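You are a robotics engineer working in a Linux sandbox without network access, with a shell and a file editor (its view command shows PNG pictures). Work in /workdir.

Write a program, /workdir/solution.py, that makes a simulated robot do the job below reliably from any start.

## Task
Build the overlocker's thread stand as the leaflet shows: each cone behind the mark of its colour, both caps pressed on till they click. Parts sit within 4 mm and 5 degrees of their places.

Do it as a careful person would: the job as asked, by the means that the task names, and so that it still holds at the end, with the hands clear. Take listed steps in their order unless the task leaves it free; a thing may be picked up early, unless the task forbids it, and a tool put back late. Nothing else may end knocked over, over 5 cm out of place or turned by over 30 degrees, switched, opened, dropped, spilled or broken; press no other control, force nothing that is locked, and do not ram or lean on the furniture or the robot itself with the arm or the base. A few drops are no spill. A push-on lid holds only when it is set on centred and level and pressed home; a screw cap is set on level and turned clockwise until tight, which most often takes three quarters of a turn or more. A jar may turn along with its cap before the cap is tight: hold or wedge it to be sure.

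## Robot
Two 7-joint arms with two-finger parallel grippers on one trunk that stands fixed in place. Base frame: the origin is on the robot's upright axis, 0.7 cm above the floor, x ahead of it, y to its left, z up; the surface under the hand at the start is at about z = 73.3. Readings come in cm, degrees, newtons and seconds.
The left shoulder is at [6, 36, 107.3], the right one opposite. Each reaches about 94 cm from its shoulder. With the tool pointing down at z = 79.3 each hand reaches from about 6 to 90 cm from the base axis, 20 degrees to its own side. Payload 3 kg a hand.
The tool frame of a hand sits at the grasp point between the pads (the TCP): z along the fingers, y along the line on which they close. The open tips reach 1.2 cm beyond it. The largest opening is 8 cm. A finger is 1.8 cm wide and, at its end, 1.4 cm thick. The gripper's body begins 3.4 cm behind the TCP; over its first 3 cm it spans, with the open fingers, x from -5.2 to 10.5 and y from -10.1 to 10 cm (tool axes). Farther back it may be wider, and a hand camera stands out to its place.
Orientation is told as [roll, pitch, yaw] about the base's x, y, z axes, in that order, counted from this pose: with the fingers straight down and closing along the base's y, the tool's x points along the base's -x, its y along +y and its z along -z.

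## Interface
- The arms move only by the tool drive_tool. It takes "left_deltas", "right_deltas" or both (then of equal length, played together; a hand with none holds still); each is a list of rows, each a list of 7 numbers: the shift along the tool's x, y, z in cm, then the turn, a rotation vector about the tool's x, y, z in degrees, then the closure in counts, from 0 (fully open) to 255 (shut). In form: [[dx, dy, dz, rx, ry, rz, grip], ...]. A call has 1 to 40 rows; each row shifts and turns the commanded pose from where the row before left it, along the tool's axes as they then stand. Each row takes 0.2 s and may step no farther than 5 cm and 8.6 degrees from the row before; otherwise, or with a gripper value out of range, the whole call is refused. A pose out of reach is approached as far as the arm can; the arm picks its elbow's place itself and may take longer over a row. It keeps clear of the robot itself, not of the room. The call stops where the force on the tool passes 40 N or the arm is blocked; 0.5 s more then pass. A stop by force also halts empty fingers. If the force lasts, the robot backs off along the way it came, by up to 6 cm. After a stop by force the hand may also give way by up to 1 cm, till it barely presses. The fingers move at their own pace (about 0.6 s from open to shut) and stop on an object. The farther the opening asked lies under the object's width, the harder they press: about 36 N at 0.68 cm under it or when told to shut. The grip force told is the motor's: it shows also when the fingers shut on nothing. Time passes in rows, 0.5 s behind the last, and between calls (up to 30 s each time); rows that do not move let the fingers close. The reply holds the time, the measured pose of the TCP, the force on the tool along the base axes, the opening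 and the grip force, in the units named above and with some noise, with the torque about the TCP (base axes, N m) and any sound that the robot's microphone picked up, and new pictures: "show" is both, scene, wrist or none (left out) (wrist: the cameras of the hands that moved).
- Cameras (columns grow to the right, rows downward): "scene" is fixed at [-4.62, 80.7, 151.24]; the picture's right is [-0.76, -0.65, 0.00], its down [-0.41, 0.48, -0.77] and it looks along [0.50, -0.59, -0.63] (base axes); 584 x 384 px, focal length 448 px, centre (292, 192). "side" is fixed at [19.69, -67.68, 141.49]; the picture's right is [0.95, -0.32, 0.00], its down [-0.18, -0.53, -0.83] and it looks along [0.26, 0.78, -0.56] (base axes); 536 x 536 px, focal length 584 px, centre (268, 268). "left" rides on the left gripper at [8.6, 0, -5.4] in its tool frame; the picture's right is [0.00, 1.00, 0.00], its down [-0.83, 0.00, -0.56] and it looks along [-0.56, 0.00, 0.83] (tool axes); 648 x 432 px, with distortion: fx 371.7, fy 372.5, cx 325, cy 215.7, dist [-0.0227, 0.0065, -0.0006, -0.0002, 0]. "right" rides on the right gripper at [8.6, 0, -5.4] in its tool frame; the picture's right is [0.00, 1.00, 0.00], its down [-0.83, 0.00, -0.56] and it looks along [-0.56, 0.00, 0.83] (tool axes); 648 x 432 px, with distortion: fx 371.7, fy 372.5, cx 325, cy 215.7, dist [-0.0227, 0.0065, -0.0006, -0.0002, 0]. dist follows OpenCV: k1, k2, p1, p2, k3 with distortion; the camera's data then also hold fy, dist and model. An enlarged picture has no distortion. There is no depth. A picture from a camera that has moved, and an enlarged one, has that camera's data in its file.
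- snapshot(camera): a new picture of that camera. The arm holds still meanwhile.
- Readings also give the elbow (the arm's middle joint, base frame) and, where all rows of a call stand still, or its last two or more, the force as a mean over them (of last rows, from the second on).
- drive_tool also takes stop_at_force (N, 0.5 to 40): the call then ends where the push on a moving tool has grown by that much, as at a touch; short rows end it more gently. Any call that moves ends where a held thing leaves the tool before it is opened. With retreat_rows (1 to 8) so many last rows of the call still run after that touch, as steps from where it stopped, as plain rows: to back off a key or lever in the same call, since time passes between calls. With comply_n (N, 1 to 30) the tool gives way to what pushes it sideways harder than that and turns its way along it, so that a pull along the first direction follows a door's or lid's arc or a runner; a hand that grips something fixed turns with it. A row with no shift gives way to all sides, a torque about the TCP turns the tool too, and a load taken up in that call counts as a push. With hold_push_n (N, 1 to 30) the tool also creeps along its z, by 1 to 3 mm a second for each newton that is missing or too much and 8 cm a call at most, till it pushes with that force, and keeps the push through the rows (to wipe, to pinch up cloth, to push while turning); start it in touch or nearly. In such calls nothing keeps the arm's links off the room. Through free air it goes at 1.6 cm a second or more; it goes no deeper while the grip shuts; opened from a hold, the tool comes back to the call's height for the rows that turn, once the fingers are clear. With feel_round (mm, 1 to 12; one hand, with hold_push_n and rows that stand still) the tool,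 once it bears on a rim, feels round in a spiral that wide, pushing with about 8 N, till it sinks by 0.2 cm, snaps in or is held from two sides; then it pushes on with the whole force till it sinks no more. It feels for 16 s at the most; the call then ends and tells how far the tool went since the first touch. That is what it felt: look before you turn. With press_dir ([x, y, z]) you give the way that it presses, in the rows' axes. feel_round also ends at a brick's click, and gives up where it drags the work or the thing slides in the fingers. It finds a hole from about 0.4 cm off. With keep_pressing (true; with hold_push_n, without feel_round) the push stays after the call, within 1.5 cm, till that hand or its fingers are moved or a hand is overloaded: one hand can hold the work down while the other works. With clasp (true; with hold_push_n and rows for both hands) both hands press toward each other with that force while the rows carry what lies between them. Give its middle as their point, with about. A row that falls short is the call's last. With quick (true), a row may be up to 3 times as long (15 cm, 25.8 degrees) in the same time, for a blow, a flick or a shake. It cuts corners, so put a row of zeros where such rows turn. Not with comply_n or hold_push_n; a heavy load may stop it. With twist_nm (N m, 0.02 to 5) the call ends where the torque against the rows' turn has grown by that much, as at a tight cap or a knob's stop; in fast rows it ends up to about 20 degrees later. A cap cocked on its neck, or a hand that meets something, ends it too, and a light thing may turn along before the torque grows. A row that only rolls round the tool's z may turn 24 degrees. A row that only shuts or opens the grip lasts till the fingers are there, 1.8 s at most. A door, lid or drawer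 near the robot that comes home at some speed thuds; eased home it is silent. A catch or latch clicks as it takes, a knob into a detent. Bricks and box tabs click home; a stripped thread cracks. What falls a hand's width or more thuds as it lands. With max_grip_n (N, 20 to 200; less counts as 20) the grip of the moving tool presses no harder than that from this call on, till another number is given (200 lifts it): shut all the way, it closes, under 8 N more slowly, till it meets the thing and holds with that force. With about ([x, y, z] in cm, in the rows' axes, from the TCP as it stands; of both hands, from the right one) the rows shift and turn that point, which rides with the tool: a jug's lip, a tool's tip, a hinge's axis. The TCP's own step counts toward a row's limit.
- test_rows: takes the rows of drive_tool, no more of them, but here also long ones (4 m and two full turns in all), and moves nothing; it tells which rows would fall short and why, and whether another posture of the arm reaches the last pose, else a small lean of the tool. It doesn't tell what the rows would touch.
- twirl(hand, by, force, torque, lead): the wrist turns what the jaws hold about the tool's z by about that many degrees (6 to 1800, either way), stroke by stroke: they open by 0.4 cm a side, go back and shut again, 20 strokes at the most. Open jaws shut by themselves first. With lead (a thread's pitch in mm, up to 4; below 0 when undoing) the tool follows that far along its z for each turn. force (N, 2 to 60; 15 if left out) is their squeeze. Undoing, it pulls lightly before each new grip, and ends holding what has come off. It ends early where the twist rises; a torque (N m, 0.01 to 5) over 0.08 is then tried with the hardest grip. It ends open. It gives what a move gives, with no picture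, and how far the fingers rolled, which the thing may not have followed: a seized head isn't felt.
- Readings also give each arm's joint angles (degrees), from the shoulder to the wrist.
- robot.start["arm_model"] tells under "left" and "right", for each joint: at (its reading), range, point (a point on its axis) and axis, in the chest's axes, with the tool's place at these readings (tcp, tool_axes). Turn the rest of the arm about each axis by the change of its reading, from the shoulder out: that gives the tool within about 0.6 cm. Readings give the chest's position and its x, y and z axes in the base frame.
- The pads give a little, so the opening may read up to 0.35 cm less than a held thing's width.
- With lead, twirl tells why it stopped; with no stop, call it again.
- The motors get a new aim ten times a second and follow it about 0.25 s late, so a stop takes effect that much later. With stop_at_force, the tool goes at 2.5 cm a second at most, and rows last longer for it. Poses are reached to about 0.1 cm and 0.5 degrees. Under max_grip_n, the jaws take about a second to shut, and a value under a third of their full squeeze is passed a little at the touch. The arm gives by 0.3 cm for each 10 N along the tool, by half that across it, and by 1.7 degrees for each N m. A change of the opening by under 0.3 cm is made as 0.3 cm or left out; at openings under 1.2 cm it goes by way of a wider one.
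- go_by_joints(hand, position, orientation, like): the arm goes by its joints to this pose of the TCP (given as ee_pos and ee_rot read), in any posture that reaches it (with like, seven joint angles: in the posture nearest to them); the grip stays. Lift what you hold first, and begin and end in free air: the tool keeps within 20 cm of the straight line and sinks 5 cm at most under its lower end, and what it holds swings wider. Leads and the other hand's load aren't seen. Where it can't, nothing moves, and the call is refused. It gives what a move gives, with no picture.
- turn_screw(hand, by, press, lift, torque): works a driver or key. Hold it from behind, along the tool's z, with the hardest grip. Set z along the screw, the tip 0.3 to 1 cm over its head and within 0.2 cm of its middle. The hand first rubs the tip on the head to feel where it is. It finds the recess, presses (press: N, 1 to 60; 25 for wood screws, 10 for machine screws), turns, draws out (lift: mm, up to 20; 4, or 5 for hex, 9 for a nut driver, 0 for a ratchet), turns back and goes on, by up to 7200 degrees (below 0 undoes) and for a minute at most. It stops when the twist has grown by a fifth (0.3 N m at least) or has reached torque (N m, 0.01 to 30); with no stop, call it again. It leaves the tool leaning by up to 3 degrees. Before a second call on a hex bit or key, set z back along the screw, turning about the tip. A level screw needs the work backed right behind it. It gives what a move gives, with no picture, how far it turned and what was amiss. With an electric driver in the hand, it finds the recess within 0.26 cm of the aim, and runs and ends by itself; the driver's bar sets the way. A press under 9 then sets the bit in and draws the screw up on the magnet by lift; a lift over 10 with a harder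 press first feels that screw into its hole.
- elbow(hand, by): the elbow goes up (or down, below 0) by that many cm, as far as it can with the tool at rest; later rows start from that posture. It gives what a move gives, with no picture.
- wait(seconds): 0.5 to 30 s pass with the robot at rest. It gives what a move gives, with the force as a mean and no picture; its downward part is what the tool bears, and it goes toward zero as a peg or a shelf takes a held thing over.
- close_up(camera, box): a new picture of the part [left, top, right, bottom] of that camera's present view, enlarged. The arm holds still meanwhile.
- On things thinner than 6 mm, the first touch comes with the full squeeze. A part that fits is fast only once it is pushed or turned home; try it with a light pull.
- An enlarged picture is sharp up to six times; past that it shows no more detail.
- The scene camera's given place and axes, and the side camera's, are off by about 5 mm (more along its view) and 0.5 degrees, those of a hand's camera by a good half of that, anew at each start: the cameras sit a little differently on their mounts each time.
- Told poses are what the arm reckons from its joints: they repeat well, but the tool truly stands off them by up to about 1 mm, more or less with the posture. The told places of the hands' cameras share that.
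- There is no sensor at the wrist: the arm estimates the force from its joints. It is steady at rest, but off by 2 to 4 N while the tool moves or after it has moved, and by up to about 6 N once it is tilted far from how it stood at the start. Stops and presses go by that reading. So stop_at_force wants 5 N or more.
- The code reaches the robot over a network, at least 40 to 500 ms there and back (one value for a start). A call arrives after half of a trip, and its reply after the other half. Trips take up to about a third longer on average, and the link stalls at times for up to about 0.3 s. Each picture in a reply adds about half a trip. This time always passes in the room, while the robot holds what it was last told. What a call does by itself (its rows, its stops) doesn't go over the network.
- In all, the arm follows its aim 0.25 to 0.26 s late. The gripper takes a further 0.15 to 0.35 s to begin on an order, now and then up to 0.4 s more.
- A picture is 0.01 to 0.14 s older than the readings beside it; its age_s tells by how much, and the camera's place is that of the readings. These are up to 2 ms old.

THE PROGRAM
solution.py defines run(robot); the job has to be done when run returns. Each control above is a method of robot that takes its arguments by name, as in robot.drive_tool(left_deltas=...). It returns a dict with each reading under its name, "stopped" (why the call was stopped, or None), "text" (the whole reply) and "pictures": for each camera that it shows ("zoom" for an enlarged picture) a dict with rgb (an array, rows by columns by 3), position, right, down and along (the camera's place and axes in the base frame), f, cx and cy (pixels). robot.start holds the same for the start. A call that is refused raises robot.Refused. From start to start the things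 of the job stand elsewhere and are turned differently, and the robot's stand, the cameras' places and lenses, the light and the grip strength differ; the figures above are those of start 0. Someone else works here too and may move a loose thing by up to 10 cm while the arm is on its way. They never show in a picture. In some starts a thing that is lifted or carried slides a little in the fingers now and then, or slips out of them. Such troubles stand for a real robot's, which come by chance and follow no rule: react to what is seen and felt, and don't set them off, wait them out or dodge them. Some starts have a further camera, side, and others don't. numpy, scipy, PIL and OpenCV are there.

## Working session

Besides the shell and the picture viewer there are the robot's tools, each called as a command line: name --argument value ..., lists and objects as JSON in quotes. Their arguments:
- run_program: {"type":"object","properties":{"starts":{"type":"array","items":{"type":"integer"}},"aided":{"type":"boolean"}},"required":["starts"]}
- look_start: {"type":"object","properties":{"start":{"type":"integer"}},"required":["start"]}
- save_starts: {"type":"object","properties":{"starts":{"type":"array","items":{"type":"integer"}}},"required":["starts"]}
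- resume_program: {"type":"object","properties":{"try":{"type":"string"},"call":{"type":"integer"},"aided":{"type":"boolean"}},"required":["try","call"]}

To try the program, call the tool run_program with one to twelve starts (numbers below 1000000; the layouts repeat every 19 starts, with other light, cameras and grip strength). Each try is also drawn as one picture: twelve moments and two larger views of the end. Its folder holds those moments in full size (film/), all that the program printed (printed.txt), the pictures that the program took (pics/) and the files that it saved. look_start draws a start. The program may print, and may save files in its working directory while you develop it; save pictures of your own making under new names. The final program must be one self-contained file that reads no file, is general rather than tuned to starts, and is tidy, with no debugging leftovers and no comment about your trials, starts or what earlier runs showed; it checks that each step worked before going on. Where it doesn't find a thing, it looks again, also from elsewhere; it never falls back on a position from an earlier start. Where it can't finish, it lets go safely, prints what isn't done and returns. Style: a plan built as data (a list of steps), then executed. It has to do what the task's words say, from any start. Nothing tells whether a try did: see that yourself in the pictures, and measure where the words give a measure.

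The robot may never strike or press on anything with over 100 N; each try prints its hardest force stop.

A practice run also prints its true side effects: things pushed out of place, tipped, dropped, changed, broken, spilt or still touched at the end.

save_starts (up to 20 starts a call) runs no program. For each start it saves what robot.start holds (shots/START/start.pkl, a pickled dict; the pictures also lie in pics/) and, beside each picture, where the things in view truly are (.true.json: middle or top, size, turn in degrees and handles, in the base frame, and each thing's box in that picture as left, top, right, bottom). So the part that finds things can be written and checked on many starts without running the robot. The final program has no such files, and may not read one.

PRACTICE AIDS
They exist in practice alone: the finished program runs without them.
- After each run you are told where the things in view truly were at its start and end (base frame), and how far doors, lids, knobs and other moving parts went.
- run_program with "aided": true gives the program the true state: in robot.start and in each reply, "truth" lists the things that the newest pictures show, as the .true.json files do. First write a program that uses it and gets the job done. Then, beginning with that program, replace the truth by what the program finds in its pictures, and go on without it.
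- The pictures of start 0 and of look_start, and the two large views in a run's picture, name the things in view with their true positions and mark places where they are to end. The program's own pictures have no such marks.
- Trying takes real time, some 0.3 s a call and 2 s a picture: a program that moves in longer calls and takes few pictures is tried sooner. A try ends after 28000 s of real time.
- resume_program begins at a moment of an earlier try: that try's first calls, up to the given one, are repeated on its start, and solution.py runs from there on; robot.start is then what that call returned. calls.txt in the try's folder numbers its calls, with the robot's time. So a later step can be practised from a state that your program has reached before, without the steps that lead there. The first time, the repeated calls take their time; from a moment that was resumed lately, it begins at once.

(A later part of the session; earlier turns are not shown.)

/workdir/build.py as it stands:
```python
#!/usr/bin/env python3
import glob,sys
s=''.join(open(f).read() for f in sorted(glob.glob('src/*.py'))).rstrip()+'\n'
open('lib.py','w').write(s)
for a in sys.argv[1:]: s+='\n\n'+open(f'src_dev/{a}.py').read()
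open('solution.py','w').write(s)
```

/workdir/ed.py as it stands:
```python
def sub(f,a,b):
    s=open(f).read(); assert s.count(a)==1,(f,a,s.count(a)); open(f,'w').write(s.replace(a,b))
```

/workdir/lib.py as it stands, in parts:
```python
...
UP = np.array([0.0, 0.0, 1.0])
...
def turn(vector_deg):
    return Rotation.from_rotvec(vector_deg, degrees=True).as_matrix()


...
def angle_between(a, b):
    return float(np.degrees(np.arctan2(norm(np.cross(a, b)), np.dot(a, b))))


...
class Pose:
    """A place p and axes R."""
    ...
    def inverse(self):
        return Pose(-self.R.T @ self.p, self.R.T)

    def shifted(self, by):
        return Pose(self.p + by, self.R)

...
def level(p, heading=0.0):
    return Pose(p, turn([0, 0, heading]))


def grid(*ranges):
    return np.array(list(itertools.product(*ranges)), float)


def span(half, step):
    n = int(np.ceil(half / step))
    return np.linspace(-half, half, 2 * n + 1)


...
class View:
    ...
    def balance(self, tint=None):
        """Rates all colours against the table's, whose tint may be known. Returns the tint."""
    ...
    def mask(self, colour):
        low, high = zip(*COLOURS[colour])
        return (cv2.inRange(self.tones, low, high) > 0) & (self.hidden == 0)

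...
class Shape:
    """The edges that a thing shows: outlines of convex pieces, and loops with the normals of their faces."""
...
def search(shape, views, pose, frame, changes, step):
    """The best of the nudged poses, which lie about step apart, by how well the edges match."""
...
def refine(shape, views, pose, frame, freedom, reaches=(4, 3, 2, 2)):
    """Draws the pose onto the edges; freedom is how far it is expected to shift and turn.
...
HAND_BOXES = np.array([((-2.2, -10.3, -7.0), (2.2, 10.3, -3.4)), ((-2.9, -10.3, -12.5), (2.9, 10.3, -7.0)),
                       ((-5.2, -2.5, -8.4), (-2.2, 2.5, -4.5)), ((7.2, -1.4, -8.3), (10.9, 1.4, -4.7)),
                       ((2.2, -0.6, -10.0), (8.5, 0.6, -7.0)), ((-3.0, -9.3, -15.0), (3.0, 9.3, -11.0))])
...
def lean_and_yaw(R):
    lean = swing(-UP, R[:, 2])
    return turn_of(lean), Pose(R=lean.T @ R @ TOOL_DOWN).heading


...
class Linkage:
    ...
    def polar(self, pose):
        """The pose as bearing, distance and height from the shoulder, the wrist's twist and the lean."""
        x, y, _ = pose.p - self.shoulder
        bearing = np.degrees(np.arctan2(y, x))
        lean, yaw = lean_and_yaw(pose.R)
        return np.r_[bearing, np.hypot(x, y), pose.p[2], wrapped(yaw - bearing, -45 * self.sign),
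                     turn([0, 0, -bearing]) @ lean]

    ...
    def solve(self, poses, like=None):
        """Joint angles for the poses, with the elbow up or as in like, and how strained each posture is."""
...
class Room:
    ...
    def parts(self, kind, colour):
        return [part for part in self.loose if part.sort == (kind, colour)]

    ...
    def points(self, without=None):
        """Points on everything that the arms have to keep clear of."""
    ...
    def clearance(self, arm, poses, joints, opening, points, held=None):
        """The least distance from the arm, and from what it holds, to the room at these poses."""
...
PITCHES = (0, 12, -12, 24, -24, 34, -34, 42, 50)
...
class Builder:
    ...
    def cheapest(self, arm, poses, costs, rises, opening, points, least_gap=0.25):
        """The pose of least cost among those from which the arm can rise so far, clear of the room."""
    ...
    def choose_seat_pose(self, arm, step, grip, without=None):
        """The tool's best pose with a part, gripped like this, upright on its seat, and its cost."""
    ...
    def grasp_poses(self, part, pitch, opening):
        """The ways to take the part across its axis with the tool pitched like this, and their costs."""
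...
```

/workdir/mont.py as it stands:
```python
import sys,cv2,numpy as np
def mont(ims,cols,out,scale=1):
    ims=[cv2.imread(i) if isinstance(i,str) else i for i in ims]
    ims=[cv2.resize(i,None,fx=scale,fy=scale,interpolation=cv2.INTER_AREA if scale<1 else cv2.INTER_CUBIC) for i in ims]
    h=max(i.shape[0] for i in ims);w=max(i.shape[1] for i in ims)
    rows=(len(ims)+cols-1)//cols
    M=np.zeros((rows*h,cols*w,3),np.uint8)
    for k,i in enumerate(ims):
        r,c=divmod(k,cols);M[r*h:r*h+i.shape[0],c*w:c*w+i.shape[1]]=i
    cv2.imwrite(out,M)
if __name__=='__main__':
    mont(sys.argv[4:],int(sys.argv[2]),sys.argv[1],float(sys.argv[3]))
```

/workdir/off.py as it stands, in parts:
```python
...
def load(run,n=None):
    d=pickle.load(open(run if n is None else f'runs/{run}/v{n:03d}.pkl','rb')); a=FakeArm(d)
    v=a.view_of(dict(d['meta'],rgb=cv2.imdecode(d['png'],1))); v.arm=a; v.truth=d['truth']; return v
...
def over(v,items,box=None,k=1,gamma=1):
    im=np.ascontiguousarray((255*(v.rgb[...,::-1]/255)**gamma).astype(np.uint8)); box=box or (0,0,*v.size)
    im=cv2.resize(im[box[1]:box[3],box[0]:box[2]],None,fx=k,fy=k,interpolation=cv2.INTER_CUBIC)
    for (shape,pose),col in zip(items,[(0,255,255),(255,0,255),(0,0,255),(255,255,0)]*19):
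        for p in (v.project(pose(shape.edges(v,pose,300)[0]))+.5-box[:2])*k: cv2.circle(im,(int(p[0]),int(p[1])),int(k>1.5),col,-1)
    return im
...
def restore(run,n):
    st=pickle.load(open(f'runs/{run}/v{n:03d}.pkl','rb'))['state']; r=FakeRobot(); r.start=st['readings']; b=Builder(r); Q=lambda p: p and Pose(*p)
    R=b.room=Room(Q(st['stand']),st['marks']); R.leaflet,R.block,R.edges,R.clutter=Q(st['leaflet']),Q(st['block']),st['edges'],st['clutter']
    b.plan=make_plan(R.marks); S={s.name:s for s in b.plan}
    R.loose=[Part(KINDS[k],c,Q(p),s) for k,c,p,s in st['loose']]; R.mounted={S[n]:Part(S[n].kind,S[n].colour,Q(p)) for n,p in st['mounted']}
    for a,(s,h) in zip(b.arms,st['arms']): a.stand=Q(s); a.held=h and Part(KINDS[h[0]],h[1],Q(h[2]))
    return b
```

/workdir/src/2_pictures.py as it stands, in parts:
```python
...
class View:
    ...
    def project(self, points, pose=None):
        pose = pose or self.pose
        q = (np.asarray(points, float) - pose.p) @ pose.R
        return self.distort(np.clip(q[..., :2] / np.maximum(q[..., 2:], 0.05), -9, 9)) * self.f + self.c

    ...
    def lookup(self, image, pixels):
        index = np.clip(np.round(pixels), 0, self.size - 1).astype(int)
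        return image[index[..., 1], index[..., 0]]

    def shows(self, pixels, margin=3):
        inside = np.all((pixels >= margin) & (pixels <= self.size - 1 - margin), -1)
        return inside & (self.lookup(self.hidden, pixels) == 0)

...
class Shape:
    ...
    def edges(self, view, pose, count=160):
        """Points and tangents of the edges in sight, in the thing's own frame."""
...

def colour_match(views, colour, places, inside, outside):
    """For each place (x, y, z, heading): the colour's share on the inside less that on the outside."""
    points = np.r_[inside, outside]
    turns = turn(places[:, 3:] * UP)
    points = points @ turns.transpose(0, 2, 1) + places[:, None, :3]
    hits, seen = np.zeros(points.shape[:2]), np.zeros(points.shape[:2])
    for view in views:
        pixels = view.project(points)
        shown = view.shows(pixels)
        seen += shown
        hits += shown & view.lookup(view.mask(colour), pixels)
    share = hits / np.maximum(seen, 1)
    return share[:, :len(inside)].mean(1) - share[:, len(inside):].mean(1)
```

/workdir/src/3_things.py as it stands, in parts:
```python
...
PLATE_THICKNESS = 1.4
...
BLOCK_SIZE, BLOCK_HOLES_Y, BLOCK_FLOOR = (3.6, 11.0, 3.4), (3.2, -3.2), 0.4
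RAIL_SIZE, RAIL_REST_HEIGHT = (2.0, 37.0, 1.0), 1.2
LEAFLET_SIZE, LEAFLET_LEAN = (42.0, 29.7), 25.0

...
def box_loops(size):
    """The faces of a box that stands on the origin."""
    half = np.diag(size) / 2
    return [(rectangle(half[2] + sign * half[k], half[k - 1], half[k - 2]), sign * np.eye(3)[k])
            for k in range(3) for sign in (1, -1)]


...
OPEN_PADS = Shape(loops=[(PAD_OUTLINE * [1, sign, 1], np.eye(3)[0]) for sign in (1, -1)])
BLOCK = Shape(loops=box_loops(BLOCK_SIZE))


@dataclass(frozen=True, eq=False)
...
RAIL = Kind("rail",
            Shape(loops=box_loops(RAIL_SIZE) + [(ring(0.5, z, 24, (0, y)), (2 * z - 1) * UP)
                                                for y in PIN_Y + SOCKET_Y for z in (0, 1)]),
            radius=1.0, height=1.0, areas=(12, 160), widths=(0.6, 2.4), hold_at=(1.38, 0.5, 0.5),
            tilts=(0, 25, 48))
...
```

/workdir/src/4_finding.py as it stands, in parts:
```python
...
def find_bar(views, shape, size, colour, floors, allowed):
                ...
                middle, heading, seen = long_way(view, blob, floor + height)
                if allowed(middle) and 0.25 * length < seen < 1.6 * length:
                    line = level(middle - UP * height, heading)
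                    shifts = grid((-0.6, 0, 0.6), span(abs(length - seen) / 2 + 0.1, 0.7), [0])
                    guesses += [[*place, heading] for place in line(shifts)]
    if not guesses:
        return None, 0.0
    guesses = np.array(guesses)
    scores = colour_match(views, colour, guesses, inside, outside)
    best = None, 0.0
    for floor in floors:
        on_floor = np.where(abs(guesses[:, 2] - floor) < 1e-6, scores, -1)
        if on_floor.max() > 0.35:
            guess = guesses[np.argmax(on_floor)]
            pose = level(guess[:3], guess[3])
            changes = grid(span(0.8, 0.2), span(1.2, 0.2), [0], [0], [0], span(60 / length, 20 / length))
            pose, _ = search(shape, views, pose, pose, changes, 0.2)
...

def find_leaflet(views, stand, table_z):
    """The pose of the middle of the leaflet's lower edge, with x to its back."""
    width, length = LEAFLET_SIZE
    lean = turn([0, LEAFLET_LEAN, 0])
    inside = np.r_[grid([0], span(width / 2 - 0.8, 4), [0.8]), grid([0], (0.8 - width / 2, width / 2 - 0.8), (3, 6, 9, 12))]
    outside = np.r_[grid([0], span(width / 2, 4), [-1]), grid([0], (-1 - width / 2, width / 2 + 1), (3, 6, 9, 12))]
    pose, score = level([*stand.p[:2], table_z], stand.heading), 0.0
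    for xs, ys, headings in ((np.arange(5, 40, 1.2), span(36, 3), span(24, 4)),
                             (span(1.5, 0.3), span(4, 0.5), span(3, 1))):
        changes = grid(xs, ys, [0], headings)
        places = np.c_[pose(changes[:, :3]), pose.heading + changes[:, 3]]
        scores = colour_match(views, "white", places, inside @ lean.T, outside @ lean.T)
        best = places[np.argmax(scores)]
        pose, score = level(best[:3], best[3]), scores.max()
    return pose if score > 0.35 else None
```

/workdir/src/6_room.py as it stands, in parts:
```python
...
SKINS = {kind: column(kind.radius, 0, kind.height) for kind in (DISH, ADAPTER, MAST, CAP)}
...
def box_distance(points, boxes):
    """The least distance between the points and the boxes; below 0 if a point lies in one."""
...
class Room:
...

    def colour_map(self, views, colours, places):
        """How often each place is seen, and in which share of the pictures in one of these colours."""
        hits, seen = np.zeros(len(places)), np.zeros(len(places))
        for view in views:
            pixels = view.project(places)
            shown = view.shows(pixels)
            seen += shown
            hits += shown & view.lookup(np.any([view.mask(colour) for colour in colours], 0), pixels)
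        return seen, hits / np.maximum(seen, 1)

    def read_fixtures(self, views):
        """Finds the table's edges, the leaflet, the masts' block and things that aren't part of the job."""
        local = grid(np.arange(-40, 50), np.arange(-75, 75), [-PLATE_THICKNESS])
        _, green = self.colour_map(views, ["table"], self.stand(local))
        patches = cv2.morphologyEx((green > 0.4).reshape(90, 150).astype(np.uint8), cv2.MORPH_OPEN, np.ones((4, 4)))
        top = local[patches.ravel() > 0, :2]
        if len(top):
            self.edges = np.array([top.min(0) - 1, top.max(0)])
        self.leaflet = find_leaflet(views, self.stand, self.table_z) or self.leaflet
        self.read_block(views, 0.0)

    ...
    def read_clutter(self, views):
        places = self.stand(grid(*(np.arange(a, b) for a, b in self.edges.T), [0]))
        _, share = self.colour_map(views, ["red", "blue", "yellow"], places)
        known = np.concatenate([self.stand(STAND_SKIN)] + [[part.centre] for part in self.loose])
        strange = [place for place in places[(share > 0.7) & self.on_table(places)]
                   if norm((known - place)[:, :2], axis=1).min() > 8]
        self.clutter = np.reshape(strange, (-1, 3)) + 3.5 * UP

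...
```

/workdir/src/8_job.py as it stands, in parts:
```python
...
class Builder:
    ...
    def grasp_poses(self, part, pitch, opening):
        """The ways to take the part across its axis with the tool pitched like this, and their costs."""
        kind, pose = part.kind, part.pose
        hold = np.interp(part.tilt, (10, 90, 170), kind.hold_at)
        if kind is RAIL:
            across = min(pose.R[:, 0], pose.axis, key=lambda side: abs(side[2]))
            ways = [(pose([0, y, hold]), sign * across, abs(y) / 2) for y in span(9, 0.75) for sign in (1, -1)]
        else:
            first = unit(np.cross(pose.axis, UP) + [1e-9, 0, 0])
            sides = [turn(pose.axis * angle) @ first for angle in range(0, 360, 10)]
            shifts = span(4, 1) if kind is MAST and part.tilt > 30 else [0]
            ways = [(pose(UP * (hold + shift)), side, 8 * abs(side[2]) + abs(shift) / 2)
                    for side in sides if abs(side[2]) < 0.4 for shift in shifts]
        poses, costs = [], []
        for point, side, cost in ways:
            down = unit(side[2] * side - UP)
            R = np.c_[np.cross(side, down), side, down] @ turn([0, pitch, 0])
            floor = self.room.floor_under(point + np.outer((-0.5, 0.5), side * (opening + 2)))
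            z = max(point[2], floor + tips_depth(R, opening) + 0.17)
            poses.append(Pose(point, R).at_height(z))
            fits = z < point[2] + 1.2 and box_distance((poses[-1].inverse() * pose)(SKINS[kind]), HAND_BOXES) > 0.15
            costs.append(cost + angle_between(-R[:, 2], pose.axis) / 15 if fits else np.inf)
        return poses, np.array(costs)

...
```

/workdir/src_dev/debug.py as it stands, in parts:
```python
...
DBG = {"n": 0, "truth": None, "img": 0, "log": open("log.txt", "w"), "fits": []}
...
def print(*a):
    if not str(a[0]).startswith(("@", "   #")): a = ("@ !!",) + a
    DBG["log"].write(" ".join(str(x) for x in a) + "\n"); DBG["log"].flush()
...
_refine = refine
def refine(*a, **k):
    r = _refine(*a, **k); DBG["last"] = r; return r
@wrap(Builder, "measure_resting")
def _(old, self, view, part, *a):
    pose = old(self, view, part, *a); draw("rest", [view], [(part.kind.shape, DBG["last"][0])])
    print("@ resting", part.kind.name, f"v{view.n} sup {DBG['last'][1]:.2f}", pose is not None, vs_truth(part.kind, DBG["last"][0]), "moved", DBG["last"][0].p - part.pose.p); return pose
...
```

View /workdir/v/a.jpg

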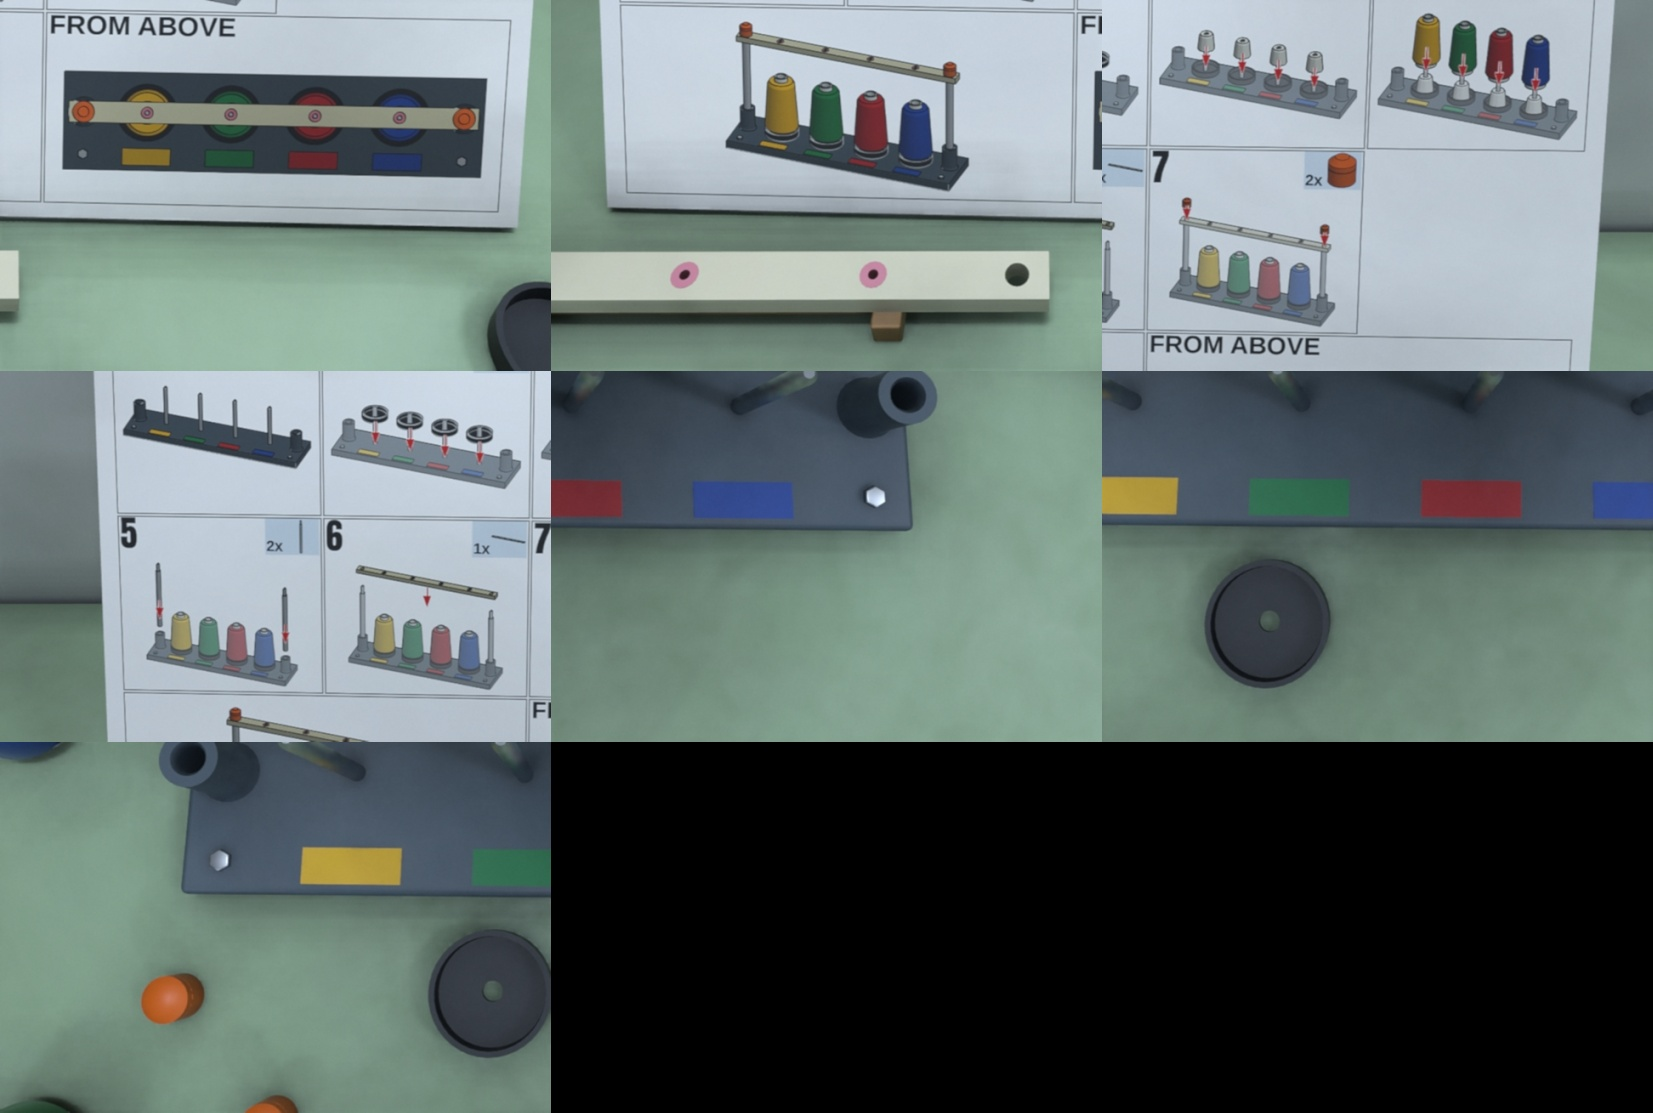

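```bash
cd /workdir && python3 - <<'E'
from off import *
ims=[]
for run in ('007_start7','009_start6'):
    L=open(f'runs/{run}/log.txt').read()
    for pat in (r'@ resting rail v(\d+)',r'@ grip rail v(\d+)',r'@ seated cap (?:True )?v(\d+)'):
        ims.append(over(load(run,int(re.search(pat,L)[1])),[]))
mont(ims,3,'v/a.jpg',0.8)
E
```

```text
(no output)
```

View /workdir/v/a.jpg

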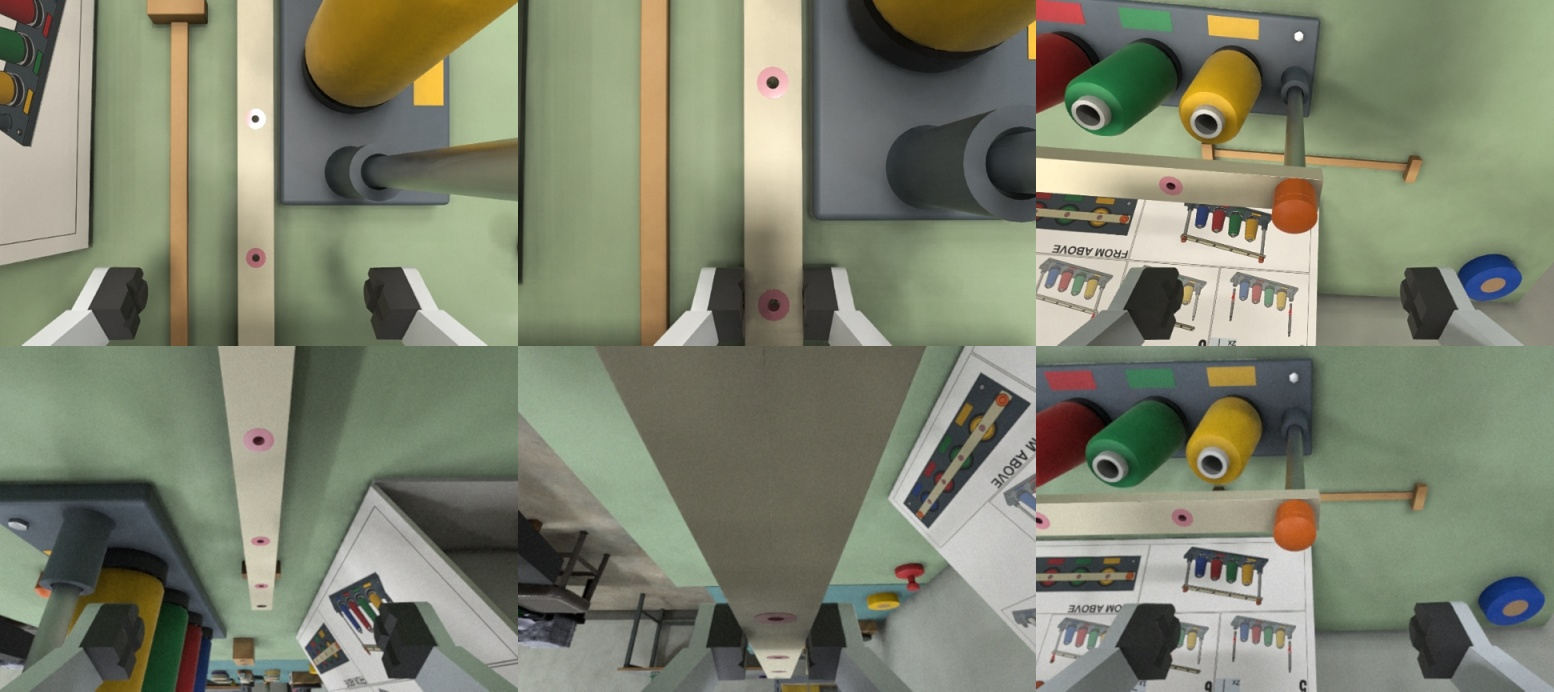

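```bash
cd /workdir && grep -H -E '@ (take \w+ rail|grip rail)' runs/009*/log.txt | cut -c6-190; grep -H -E '@ (take \w+ rail)' runs/007*/log.txt | cut -c6-150; cat > t15.py <<'E'
from off import *
import sys
for run in sys.argv[1:]:
    L=open(f'runs/{run}/log.txt').read(); n=int(re.search(r'@ resting rail v(\d+)',L)[1]); b=restore(run,n); part=b.room.parts(RAIL,'cream')[0]; step=b.plan[14]
    print(run,'rail',b.room.stand.inverse()(part.centre),'leaflet',b.room.stand.inverse()(b.room.leaflet.p))
    for arm in b.arms:
      for pitch in sorted(PITCHES):
        poses,costs=b.grasp_poses(part,pitch,3.5); tw=np.array([arm.linkage.polar(p)[3] for p in poses])
        tool,c=b.cheapest(arm,poses,costs+(tw/150)**2,(0,2,4,6,12),3.5,b.room.points(part),.25)
        if tool is None: continue
        j,_=arm.linkage.solve([tool])
        print('  ',arm.side,pitch,f'cost {c:.1f} seat {b.choose_seat_pose(arm,step,tool.inverse()*part.pose,part)[1]:.1f}','off',b.room.stand.R.T@(tool.p-part.centre),round(lean_and_yaw(tool.R)[1]),f'gap {b.room.clearance(arm,[tool],j,3.5,b.room.points(part)):.2f}')
E
python3 t15.py 009_start6 009_start24 009_start1
```

```text
009_start1/log.txt:@ take left rail [70.53 37.36 74.77] tilt 0 open 3.5 lean,yaw [  0. -24.   0.] -82 cost -0.0
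009_start1/log.txt:@ grip rail v398 sup 0.97 foot [0.51 0.01 1.28] axis [-23.27   0.28] tilt 0.2 err [-0.01  0.07 -0.04] truetilt 0 true-in-tool [0.23 0.01 0.82]
009_start1/log.txt:@ grip rail v400 sup 0.96 foot [0.51 0.02 1.26] axis [-23.27   0.27] tilt 0.2 err [0.02 0.04 0.  ] truetilt 0 true-in-tool [ 0.27 -0.    0.82]
009_start24/log.txt:@ take left rail [78.56 33.83 76.66] tilt 0 open 3.5 lean,yaw [-0. 24.  0.] 86 cost 2.5
009_start24/log.txt:@ grip rail v297 sup 0.80 foot [ 3.54 -0.03  3.1 ] axis [23.62  0.09] tilt 0.3 err [ 0.07 -0.06  0.02] truetilt 0 true-in-tool [3.69 0.04 2.65]
009_start24/log.txt:@ grip rail v299 sup 0.80 foot [ 3.54 -0.    3.12] axis [23.42  0.09] tilt 0.1 err [ 0.04  0.04 -0.  ] truetilt 0 true-in-tool [3.78 0.03 2.68]
009_start3/log.txt:@ take left rail [65.51 39.   75.56] tilt 0 open 3.5 lean,yaw [-0. 24.  0.] 93 cost -0.0
009_start3/log.txt:@ grip rail v295 sup 0.93 foot [-0.56 -0.    1.27] axis [23.55  0.09] tilt 0.1 err [ 0.04 -0.05  0.04] truetilt 0 true-in-tool [-0.32 -0.04  0.87]
009_start3/log.txt:@ grip rail v297 sup 0.88 foot [-0.56 -0.05  1.25] axis [23.54  0.1 ] tilt 0.1 err [-0.03 -0.03  0.01] truetilt 0 true-in-tool [-0.33 -0.02  0.82]
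009_start4/log.txt:@ take left rail [69.56 43.09 76.47] tilt 0 open 3.5 lean,yaw [-0. 24.  0.] 103 cost 2.2
009_start4/log.txt:@ grip rail v304 sup 0.81 foot [ 2.84 -0.01  2.92] axis [23.29  0.36] tilt 0.2 err [-0.05 -0.17 -0.08] truetilt 0 true-in-tool [3.22 0.08 2.46]
009_start4/log.txt:@ grip rail v306 sup 0.81 foot [ 2.85 -0.05  2.86] axis [23.55  0.36] tilt 0.5 err [-0.06 -0.17 -0.03] truetilt 0 true-in-tool [3.21 0.04 2.44]
009_start6/log.txt:@ take left rail [59.52 40.68 75.32] tilt 0 open 3.5 lean,yaw [  0. -24.   0.] -76 cost 1.0
009_start6/log.txt:@ grip rail v299 sup 0.54 foot [-0.85 -0.06  1.81] axis [-23.72  -0.01] tilt 0.7 err [-0.    0.08  0.03] truetilt 0 true-in-tool [-1.12 -0.08  1.42]
009_start6/log.txt:@ grip rail v301 sup 0.53 foot [-0.85 -0.04  1.83] axis [-23.67  -0.01] tilt 0.4 err [-0.    0.13 -0.03] truetilt 0 true-in-tool [-1.18 -0.07  1.41]
007_start2/log.txt:@ take left rail [67.98 41.08 75.64] lean,yaw [-23.97   1.2    0.  ] 87.14182713896732 cost 2.9
007_start3/log.txt:@ take left rail [65.5  38.99 75.56] lean,yaw [-23.97  -1.23   0.  ] 92.9313941214407 cost -0.0
007_start4/log.txt:@ take left rail [69.54 43.13 76.47] lean,yaw [-23.41  -5.28   0.  ] -77.29907490043846 cost 2.1
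007_start5/log.txt:@ take left rail [68.13 29.68 74.94] lean,yaw [-23.95   1.55   0.  ] 86.30315164898236 cost 2.4
007_start6/log.txt:@ take left rail [59.51 40.69 75.33] lean,yaw [-23.25  -5.94   0.  ] -75.66561512249208 cost 1.0
007_start7/log.txt:@ take left rail [75.12 23.9  75.02] lean,yaw [-33.88   2.88   0.  ] 85.13884094093189 cost 2.8
007_start8/log.txt:@ take left rail [69.38 14.74 75.27] lean,yaw [-23.52   4.8    0.  ] -101.53622237620316 cost 0.7
009_start6 rail [ 9.5  20.01  0.28] leaflet [15.13 -2.04 -1.4 ]
   left -24 cost 2.9 seat 0.1 off [-0.    1.5   0.88] -76 gap 1.39
   left -12 cost 3.8 seat 0.0 off [-0.    4.5   0.88] -76 gap 0.98
   left 12 cost 3.9 seat 0.0 off [-0.    4.5   0.88] 104 gap 0.98
   left 24 cost 3.1 seat 0.0 off [-0.    1.5   0.88] 104 gap 1.39
   left 34 cost 3.8 seat 0.0 off [-0.    0.75  0.88] 104 gap 1.33
   left 42 cost 4.5 seat 0.0 off [0.   0.   0.88] 104 gap 1.15
009_start24 rail [ 9.5  18.28  0.29] leaflet [14.3 -0.5 -1.4]
   left -24 cost 4.4 seat inf off [-0.07  4.5   0.88] -94 gap 1.18
   left -12 cost 5.7 seat 0.0 off [-0.13  8.25  0.88] -94 gap 1.06
   left 12 cost 5.5 seat 0.0 off [-0.13  8.25  0.88] 86 gap 1.05
   left 24 cost 4.4 seat 0.0 off [-0.07  4.5   0.88] 86 gap 1.18
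   left 34 cost 4.7 seat 0.0 off [-0.06  3.75  0.88] 86 gap 1.13
   left 42 cost 5.1 seat 0.0 off [-0.06  3.75  0.88] 86 gap 1.40
009_start1 rail [ 9.52 20.01  0.29] leaflet [37.4 35.  -1.4]
   left -24 cost 2.0 seat 0.0 off [0.   0.   0.88] -82 gap 1.33
   left -12 cost 4.8 seat 0.0 off [0.   6.75 0.88] -82 gap 1.11
   left 12 cost 4.8 seat 0.0 off [0.   6.75 0.88] 98 gap 1.11
   left 24 cost 2.1 seat 0.0 off [0.   0.   0.88] 98 gap 1.33
   left 34 cost 2.9 seat 0.0 off [0.   0.   0.88] 98 gap 2.21
   left 42 cost 3.7 seat 0.0 off [0.   0.   0.88] 98 gap 2.43
```

```bash
cd /workdir && grep -H -m1 '@ stand' runs/00[5789]*/log.txt | sed 's/\[.yellow.*blue.\]//' | cut -c6-200; cat >> off.py <<'E'
def survey_views(run):
    """calibrated survey views and stand"""
    L=open(f'runs/{run}/log.txt').read(); head=L[:L.index('@ stand')]; n1=int(re.findall(r'#(\d+)',head)[-1])+1
    m=re.search(r'@ stand \[(.*?)\] (\S+)',L); S=level(np.array(m[1].split(),float),float(m[2])); cal={}
    fs=sorted(glob.glob(f'runs/{run}/v*.pkl'))
    for f in fs[::-1]:
        d=pickle.load(open(f,'rb'))
        if d['tint'] is not None: cal[d['side']]=Pose(*d['mount']),d['tint']
        if len(cal)==2: break
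    views=[load(f) for f in fs if int(f[-7:-4])<=n1][1:]; views=[v for v in views if v.arm.side in cal]
    for v in views: v.pose=v.told*cal[v.arm.side][0]; v.balance(cal[v.arm.side][1])
    return views,S
E
python3 - <<'E'
from off import *
views,S=survey_views('009_start1'); ims=[]
for v in views[:8]:
    im=over(v,[]); m=v.mask('white'); im2=im.copy(); im2[m]=im2[m]*[1,0.4,1]; ims.append(im2)
mont(ims,4,'v/a.jpg',0.7)
E
```

```text
005_start0/log.txt:@ stand [52.28 20.22 74.68] 9.787016241700702  edges [-26. -60.  37.  61.] clutter 78 L-R [-0.07 -0.01 -0.07] leaflet [13.1  0.5 -1.4]
007_start1/log.txt:@ stand [63.88 16.21 74.5 ] 7.905492943632207  edges [-26. -60.  37.  61.] clutter 85 L-R [0.06 0.01 0.02] leaflet [37.4 34.5 -1.4]
007_start2/log.txt:@ stand [57.51 21.59 75.33] -2.8848812583497856  edges [-26. -60.  37.  60.] clutter 81 L-R [-0.06  0.03 -0.02] leaflet [13.7  2.5 -1.4]
007_start3/log.txt:@ stand [57.04 18.53 75.27] 2.9386889565622996  edges [-26. -60.  37.  61.] clutter 82 L-R [ 0.04 -0.01  0.01] leaflet [14.  -4.5 -1.4]
007_start4/log.txt:@ stand [64.08 25.06 76.16] 12.684714100790858  edges [-25. -60.  37.  60.] clutter 81 L-R [-0.04 -0.13  0.02] leaflet [13.7 -5.  -1.4]
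007_start5/log.txt:@ stand [57.18 12.21 74.64] -4.664840459336285  edges [-26. -60.  37.  61.] clutter 82 L-R [0.04 0.02 0.  ] leaflet [14.3 -1.  -1.4]
007_start6/log.txt:@ stand [55.26 18.96 75.05] 14.329047479656701  edges [-26. -60.  37.  60.] clutter 79 L-R [ 0.04 -0.03  0.  ] leaflet [15.2 -2.  -1.4]
007_start7/log.txt:@ stand [68.43  6.34 75.93] -5.134703897307023  edges [-26. -60.  37.  61.] clutter 81 L-R [ 0.01  0.08 -0.  ] leaflet [14.   0.5 -1.4]
007_start8/log.txt:@ stand [56.07 -2.95 74.97] -11.539890428342582  edges [-26. -60.  37.  61.] clutter 77 L-R [-0.07  0.04  0.03] leaflet [15.2 -2.  -1.4]
008_start19/log.txt:@ stand [52.23 20.24 76.09] 9.83430665066188  edges [-26. -60.  37.  60.] clutter 76 L-R [0.01 0.   0.02] leaflet [12.8  0.5 -1.4]
008_start24/log.txt:@ stand [67.61 16.38 76.4 ] -4.624649818973855  edges [-26. -60.  37.  61.] clutter 82 L-R [0.05 0.11 0.03] leaflet [14.3 -0.5 -1.4]
008_start27/log.txt:@ stand [56.07 -3.03 74.91] -11.69270011432553  edges [-26. -59.  37.  60.] clutter 78 L-R [-0.13  0.   -0.01] leaflet [15.13 -2.04 -1.4 ]
009_start1/log.txt:@ stand [63.87 16.23 74.49] 7.94700185131339  edges [-26. -60.  37.  61.] clutter 79 L-R [0.08 0.   0.  ] leaflet [37.4 35.  -1.4]
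009_start24/log.txt:@ stand [67.61 16.37 76.38] -4.630745404676591  edges [-26. -60.  37.  61.] clutter 83 L-R [0.06 0.08 0.03] leaflet [14.3 -0.5 -1.4]
009_start3/log.txt:@ stand [57.04 18.53 75.27] 2.969356194196167  edges [-26. -60.  37.  60.] clutter 79 L-R [ 0.03 -0.02  0.04] leaflet [14.  -4.5 -1.4]
009_start4/log.txt:@ stand [64.09 25.05 76.16] 12.698831413784156  edges [-26. -60.  37.  60.] clutter 84 L-R [-0.05 -0.11  0.02] leaflet [13.4 -5.  -1.4]
009_start6/log.txt:@ stand [55.26 18.94 75.04] 14.310664056965905  edges [-26. -60.  37.  60.] clutter 78 L-R [ 0.05 -0.03  0.02] leaflet [15.13 -2.04 -1.4 ]
```

View /workdir/v/a.jpg

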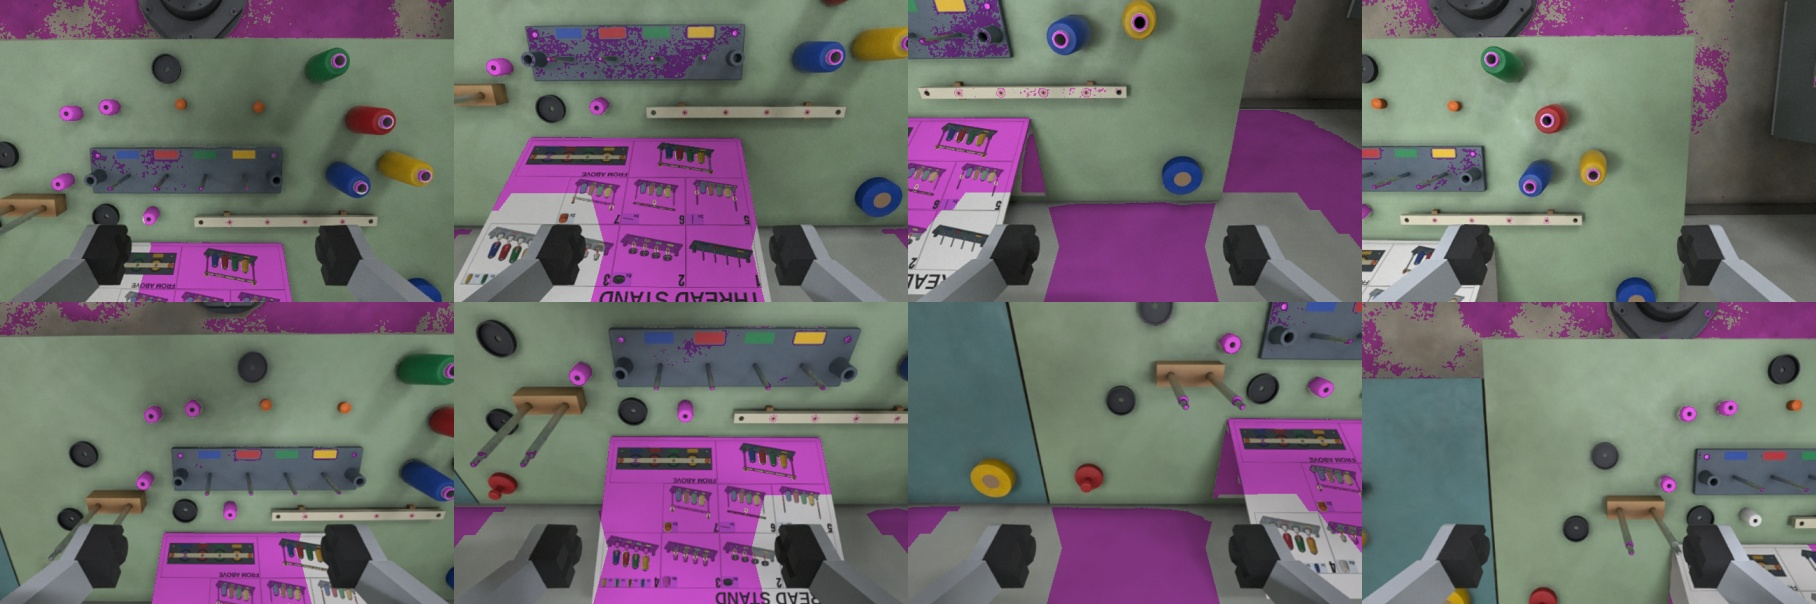

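```bash
cd /workdir && python3 - <<'E'
from ed import sub
s=open('src/2_pictures.py').read(); a=s.index('def colour_match')
s=s[:a]+'''def colour_map(views, colours, points):
    """For each point, the share of the pictures of it in which it has one of these colours."""
    hits, seen = np.zeros(points.shape[:-1]), np.zeros(points.shape[:-1])
    for view in views:
        pixels = view.project(points)
        shown = view.shows(pixels)
        seen += shown
        hits += shown & view.lookup(np.any([view.mask(colour) for colour in colours], 0), pixels)
    return hits / np.maximum(seen, 1)


def colour_match(views, colour, places, pattern):
    """For each place (x, y, z, heading), the colour's share on a pattern of points that is put there."""
    points = pattern @ turn(places[:, 3:] * UP).transpose(0, 2, 1) + places[:, None, :3]
    return colour_map(views, [colour], points).mean(1)


'''
open('src/2_pictures.py','w').write(s)
sub('src/4_finding.py','colour_match(views, colour, guesses, inside, outside)','colour_match(views, colour, guesses, inside) - colour_match(views, colour, guesses, outside)')
s=open('src/4_finding.py').read(); a=s.index('def find_leaflet')
s=s[:a]+'''def find_leaflet(views, stand, wall_x):
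    """The pose of the middle of the leaflet's lower edge, with x to its back."""
    def border(inset, side_inset):
        side = LEAFLET_SIZE[0] / 2 - side_inset
        points = np.r_[grid([0], span(side, 4), [inset]), grid([0], (-side, side), (2, 4, 6, 8, 10))]
        return points @ turn([0, LEAFLET_LEAN, 0]).T

    pose, score = stand.shifted(-PLATE_THICKNESS * UP), 0.0
    for xs, ys, headings, play in ((np.arange(5, max(wall_x - 12, 20), 1.2), span(36, 3), span(24, 4), 2.0),
                                   (span(1.5, 0.3), span(4, 0.5), span(3, 1), 0.8)):
        changes = grid(xs, ys, [0], headings)
        places = np.c_[pose(changes[:, :3]), pose.heading + changes[:, 3]]
        scores = colour_match(views, "white", places, border(0.8, play)) \\
            * colour_match(views, "table", places, border(-1.0, -play))
        best = places[np.argmax(scores)]
        pose, score = level(best[:3], best[3]), scores.max()
    DBG_SCORE.append(score)
    return pose if score > 0.25 else None


DBG_SCORE = []
'''
open('src/4_finding.py','w').write(s)
s=open('src/6_room.py').read(); a=s.index('    def colour_map'); b=s.index('    def read_fixtures')
s=s[:a]+s[b:]
s=s.replace('_, green = self.colour_map','green = colour_map').replace('_, share = self.colour_map','share = colour_map').replace('find_leaflet(views, self.stand, self.table_z)','find_leaflet(views, self.stand, self.edges[1, 0])')
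open('src/6_room.py','w').write(s)
sub('src/8_job.py','''            fits = z < point[2] + 1.2 and box_distance((poses[-1].inverse() * pose)(SKINS[kind]), HAND_BOXES) > 0.15
            costs.append(cost + angle_between(-R[:, 2], pose.axis) / 15 if fits else np.inf)''','''            gap = box_distance((poses[-1].inverse() * pose)(SKINS[kind]), HAND_BOXES)
            cost += angle_between(-R[:, 2], pose.axis) / 15 + 3 * max(0.8 - gap, 0)
            costs.append(cost if z < point[2] + 1.2 and gap > 0.15 else np.inf)''')
sub('src_dev/debug.py','''    r = _refine(*a, **k); DBG["last"] = r; return r''','''    r = _refine(*a, **k); DBG["last"] = r; DBG["fits"].append(r); return r''')
sub('src_dev/debug.py','''    pose = old(self, view, part, *a); draw''','''    DBG["fits"] = []; pose = old(self, view, part, *a); DBG["last"] = DBG["fits"][0]; draw''')
E
./build.py debug; python3 - <<'E'
from off import *
for run in ['009_start1','009_start3','009_start6','007_start2','007_start7','008_start27','008_start19','009_start24']:
    views,S=survey_views(run)
    out=[]
    for vs in (views,views[:8]):
        if vs is not views:
            for v in vs: v.pose=v.told; v.balance()
        p=find_leaflet(vs,S,37); out.append((S.inverse()(p.p)[:2],round(p.heading-S.heading,1),round(float(DBG_SCORE[-1]),2)))
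    print(run,out)
E
```

```text
009_start1 [(array([15.2, -1.5]), 0.0, 0.91), (array([15.2, -1. ]), -1.0, 0.9)]
009_start3 [(array([14.3, -5. ]), -1.0, 0.85), (array([14.3, -4.5]), -1.0, 0.86)]
009_start6 [(array([15.5, -1.5]), -1.0, 0.89), (array([15.2, -1.5]), 0.0, 0.91)]
007_start2 [(array([14. ,  2.5]), 1.0, 0.84), (array([14.3,  3. ]), 1.0, 0.9)]
007_start7 [(array([14.3,  0.5]), -1.0, 0.92), (array([14.6,  0.5]), -1.0, 0.9)]
008_start27 [(array([15.5, -1.5]), -1.0, 0.89), (array([15.5, -1.5]), 0.0, 0.9)]
008_start19 [(array([13.14,  0.52]), -2.0, 0.85), (array([13.1,  0.5]), -1.0, 0.9)]
009_start24 [(array([14.34, -0.52]), 2.0, 0.85), (array([14.34, -0.52]), 2.0, 0.91)]
```

```bash
cd /workdir && python3 - <<'E'
from ed import sub
sub('src/4_finding.py','''    DBG_SCORE.append(score)
    return pose if score > 0.25 else None


DBG_SCORE = []
''','''    return refine(LEAFLET, views, pose, pose, (0.5, 0.5, 0, 0, 0, 1), (8, 6, 4, 3, 2))[0] if score > 0.25 else None


''')
sub('src/4_finding.py','''points @ turn([0, LEAFLET_LEAN, 0]).T''','LEAFLET_LEAN(points)')
sub('src/3_things.py','(42.0, 29.7), 25.0','(42.0, 29.7), Pose(R=turn([0, 25, 0]))')
sub('src/3_things.py','''BLOCK = Shape(loops=box_loops(BLOCK_SIZE))
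''','''BLOCK = Shape(loops=box_loops(BLOCK_SIZE))
LEAFLET = Shape([LEAFLET_LEAN(box_loops((0, *LEAFLET_SIZE))[0][0])])
''')
sub('src/6_room.py','''grid([0], span(LEAFLET_SIZE[0] / 2 + 0.5, 1.2), np.linspace(0, LEAFLET_SIZE[1], 25)) \\
    @ turn([0, LEAFLET_LEAN, 0]).T''','''LEAFLET_LEAN(grid([0], span(LEAFLET_SIZE[0] / 2 + 0.5, 1.2), np.linspace(0, LEAFLET_SIZE[1], 25)))''')
E
./build.py debug; python3 - <<'E'
from off import *
ims=[]
for run in ['009_start1','009_start3','009_start6','007_start8','008_start27','005_start0','008_start19','007_start5','009_start24']:
    views,S=survey_views(run)
    p=find_leaflet(views,S,37); print(run,S.inverse()(p.p)[:2],round(p.heading-S.heading,1)); ims.append(over(views[1],[(LEAFLET,p)]))
mont(ims[:3],3,'v/a.jpg',0.9)
E
```

```text
009_start1 [15.26 -1.26] -0.4
009_start3 [14.31 -4.61] -1.2
009_start6 [15.58 -2.01] 0.0
007_start8 [15.56 -2.01] 0.0
008_start27 [15.58 -1.99] -0.0
005_start0 [13.29  0.48] -1.5
008_start19 [13.29  0.38] -1.4
007_start5 [14.15 -0.58] 2.9
009_start24 [14.17 -0.59] 3.0
```

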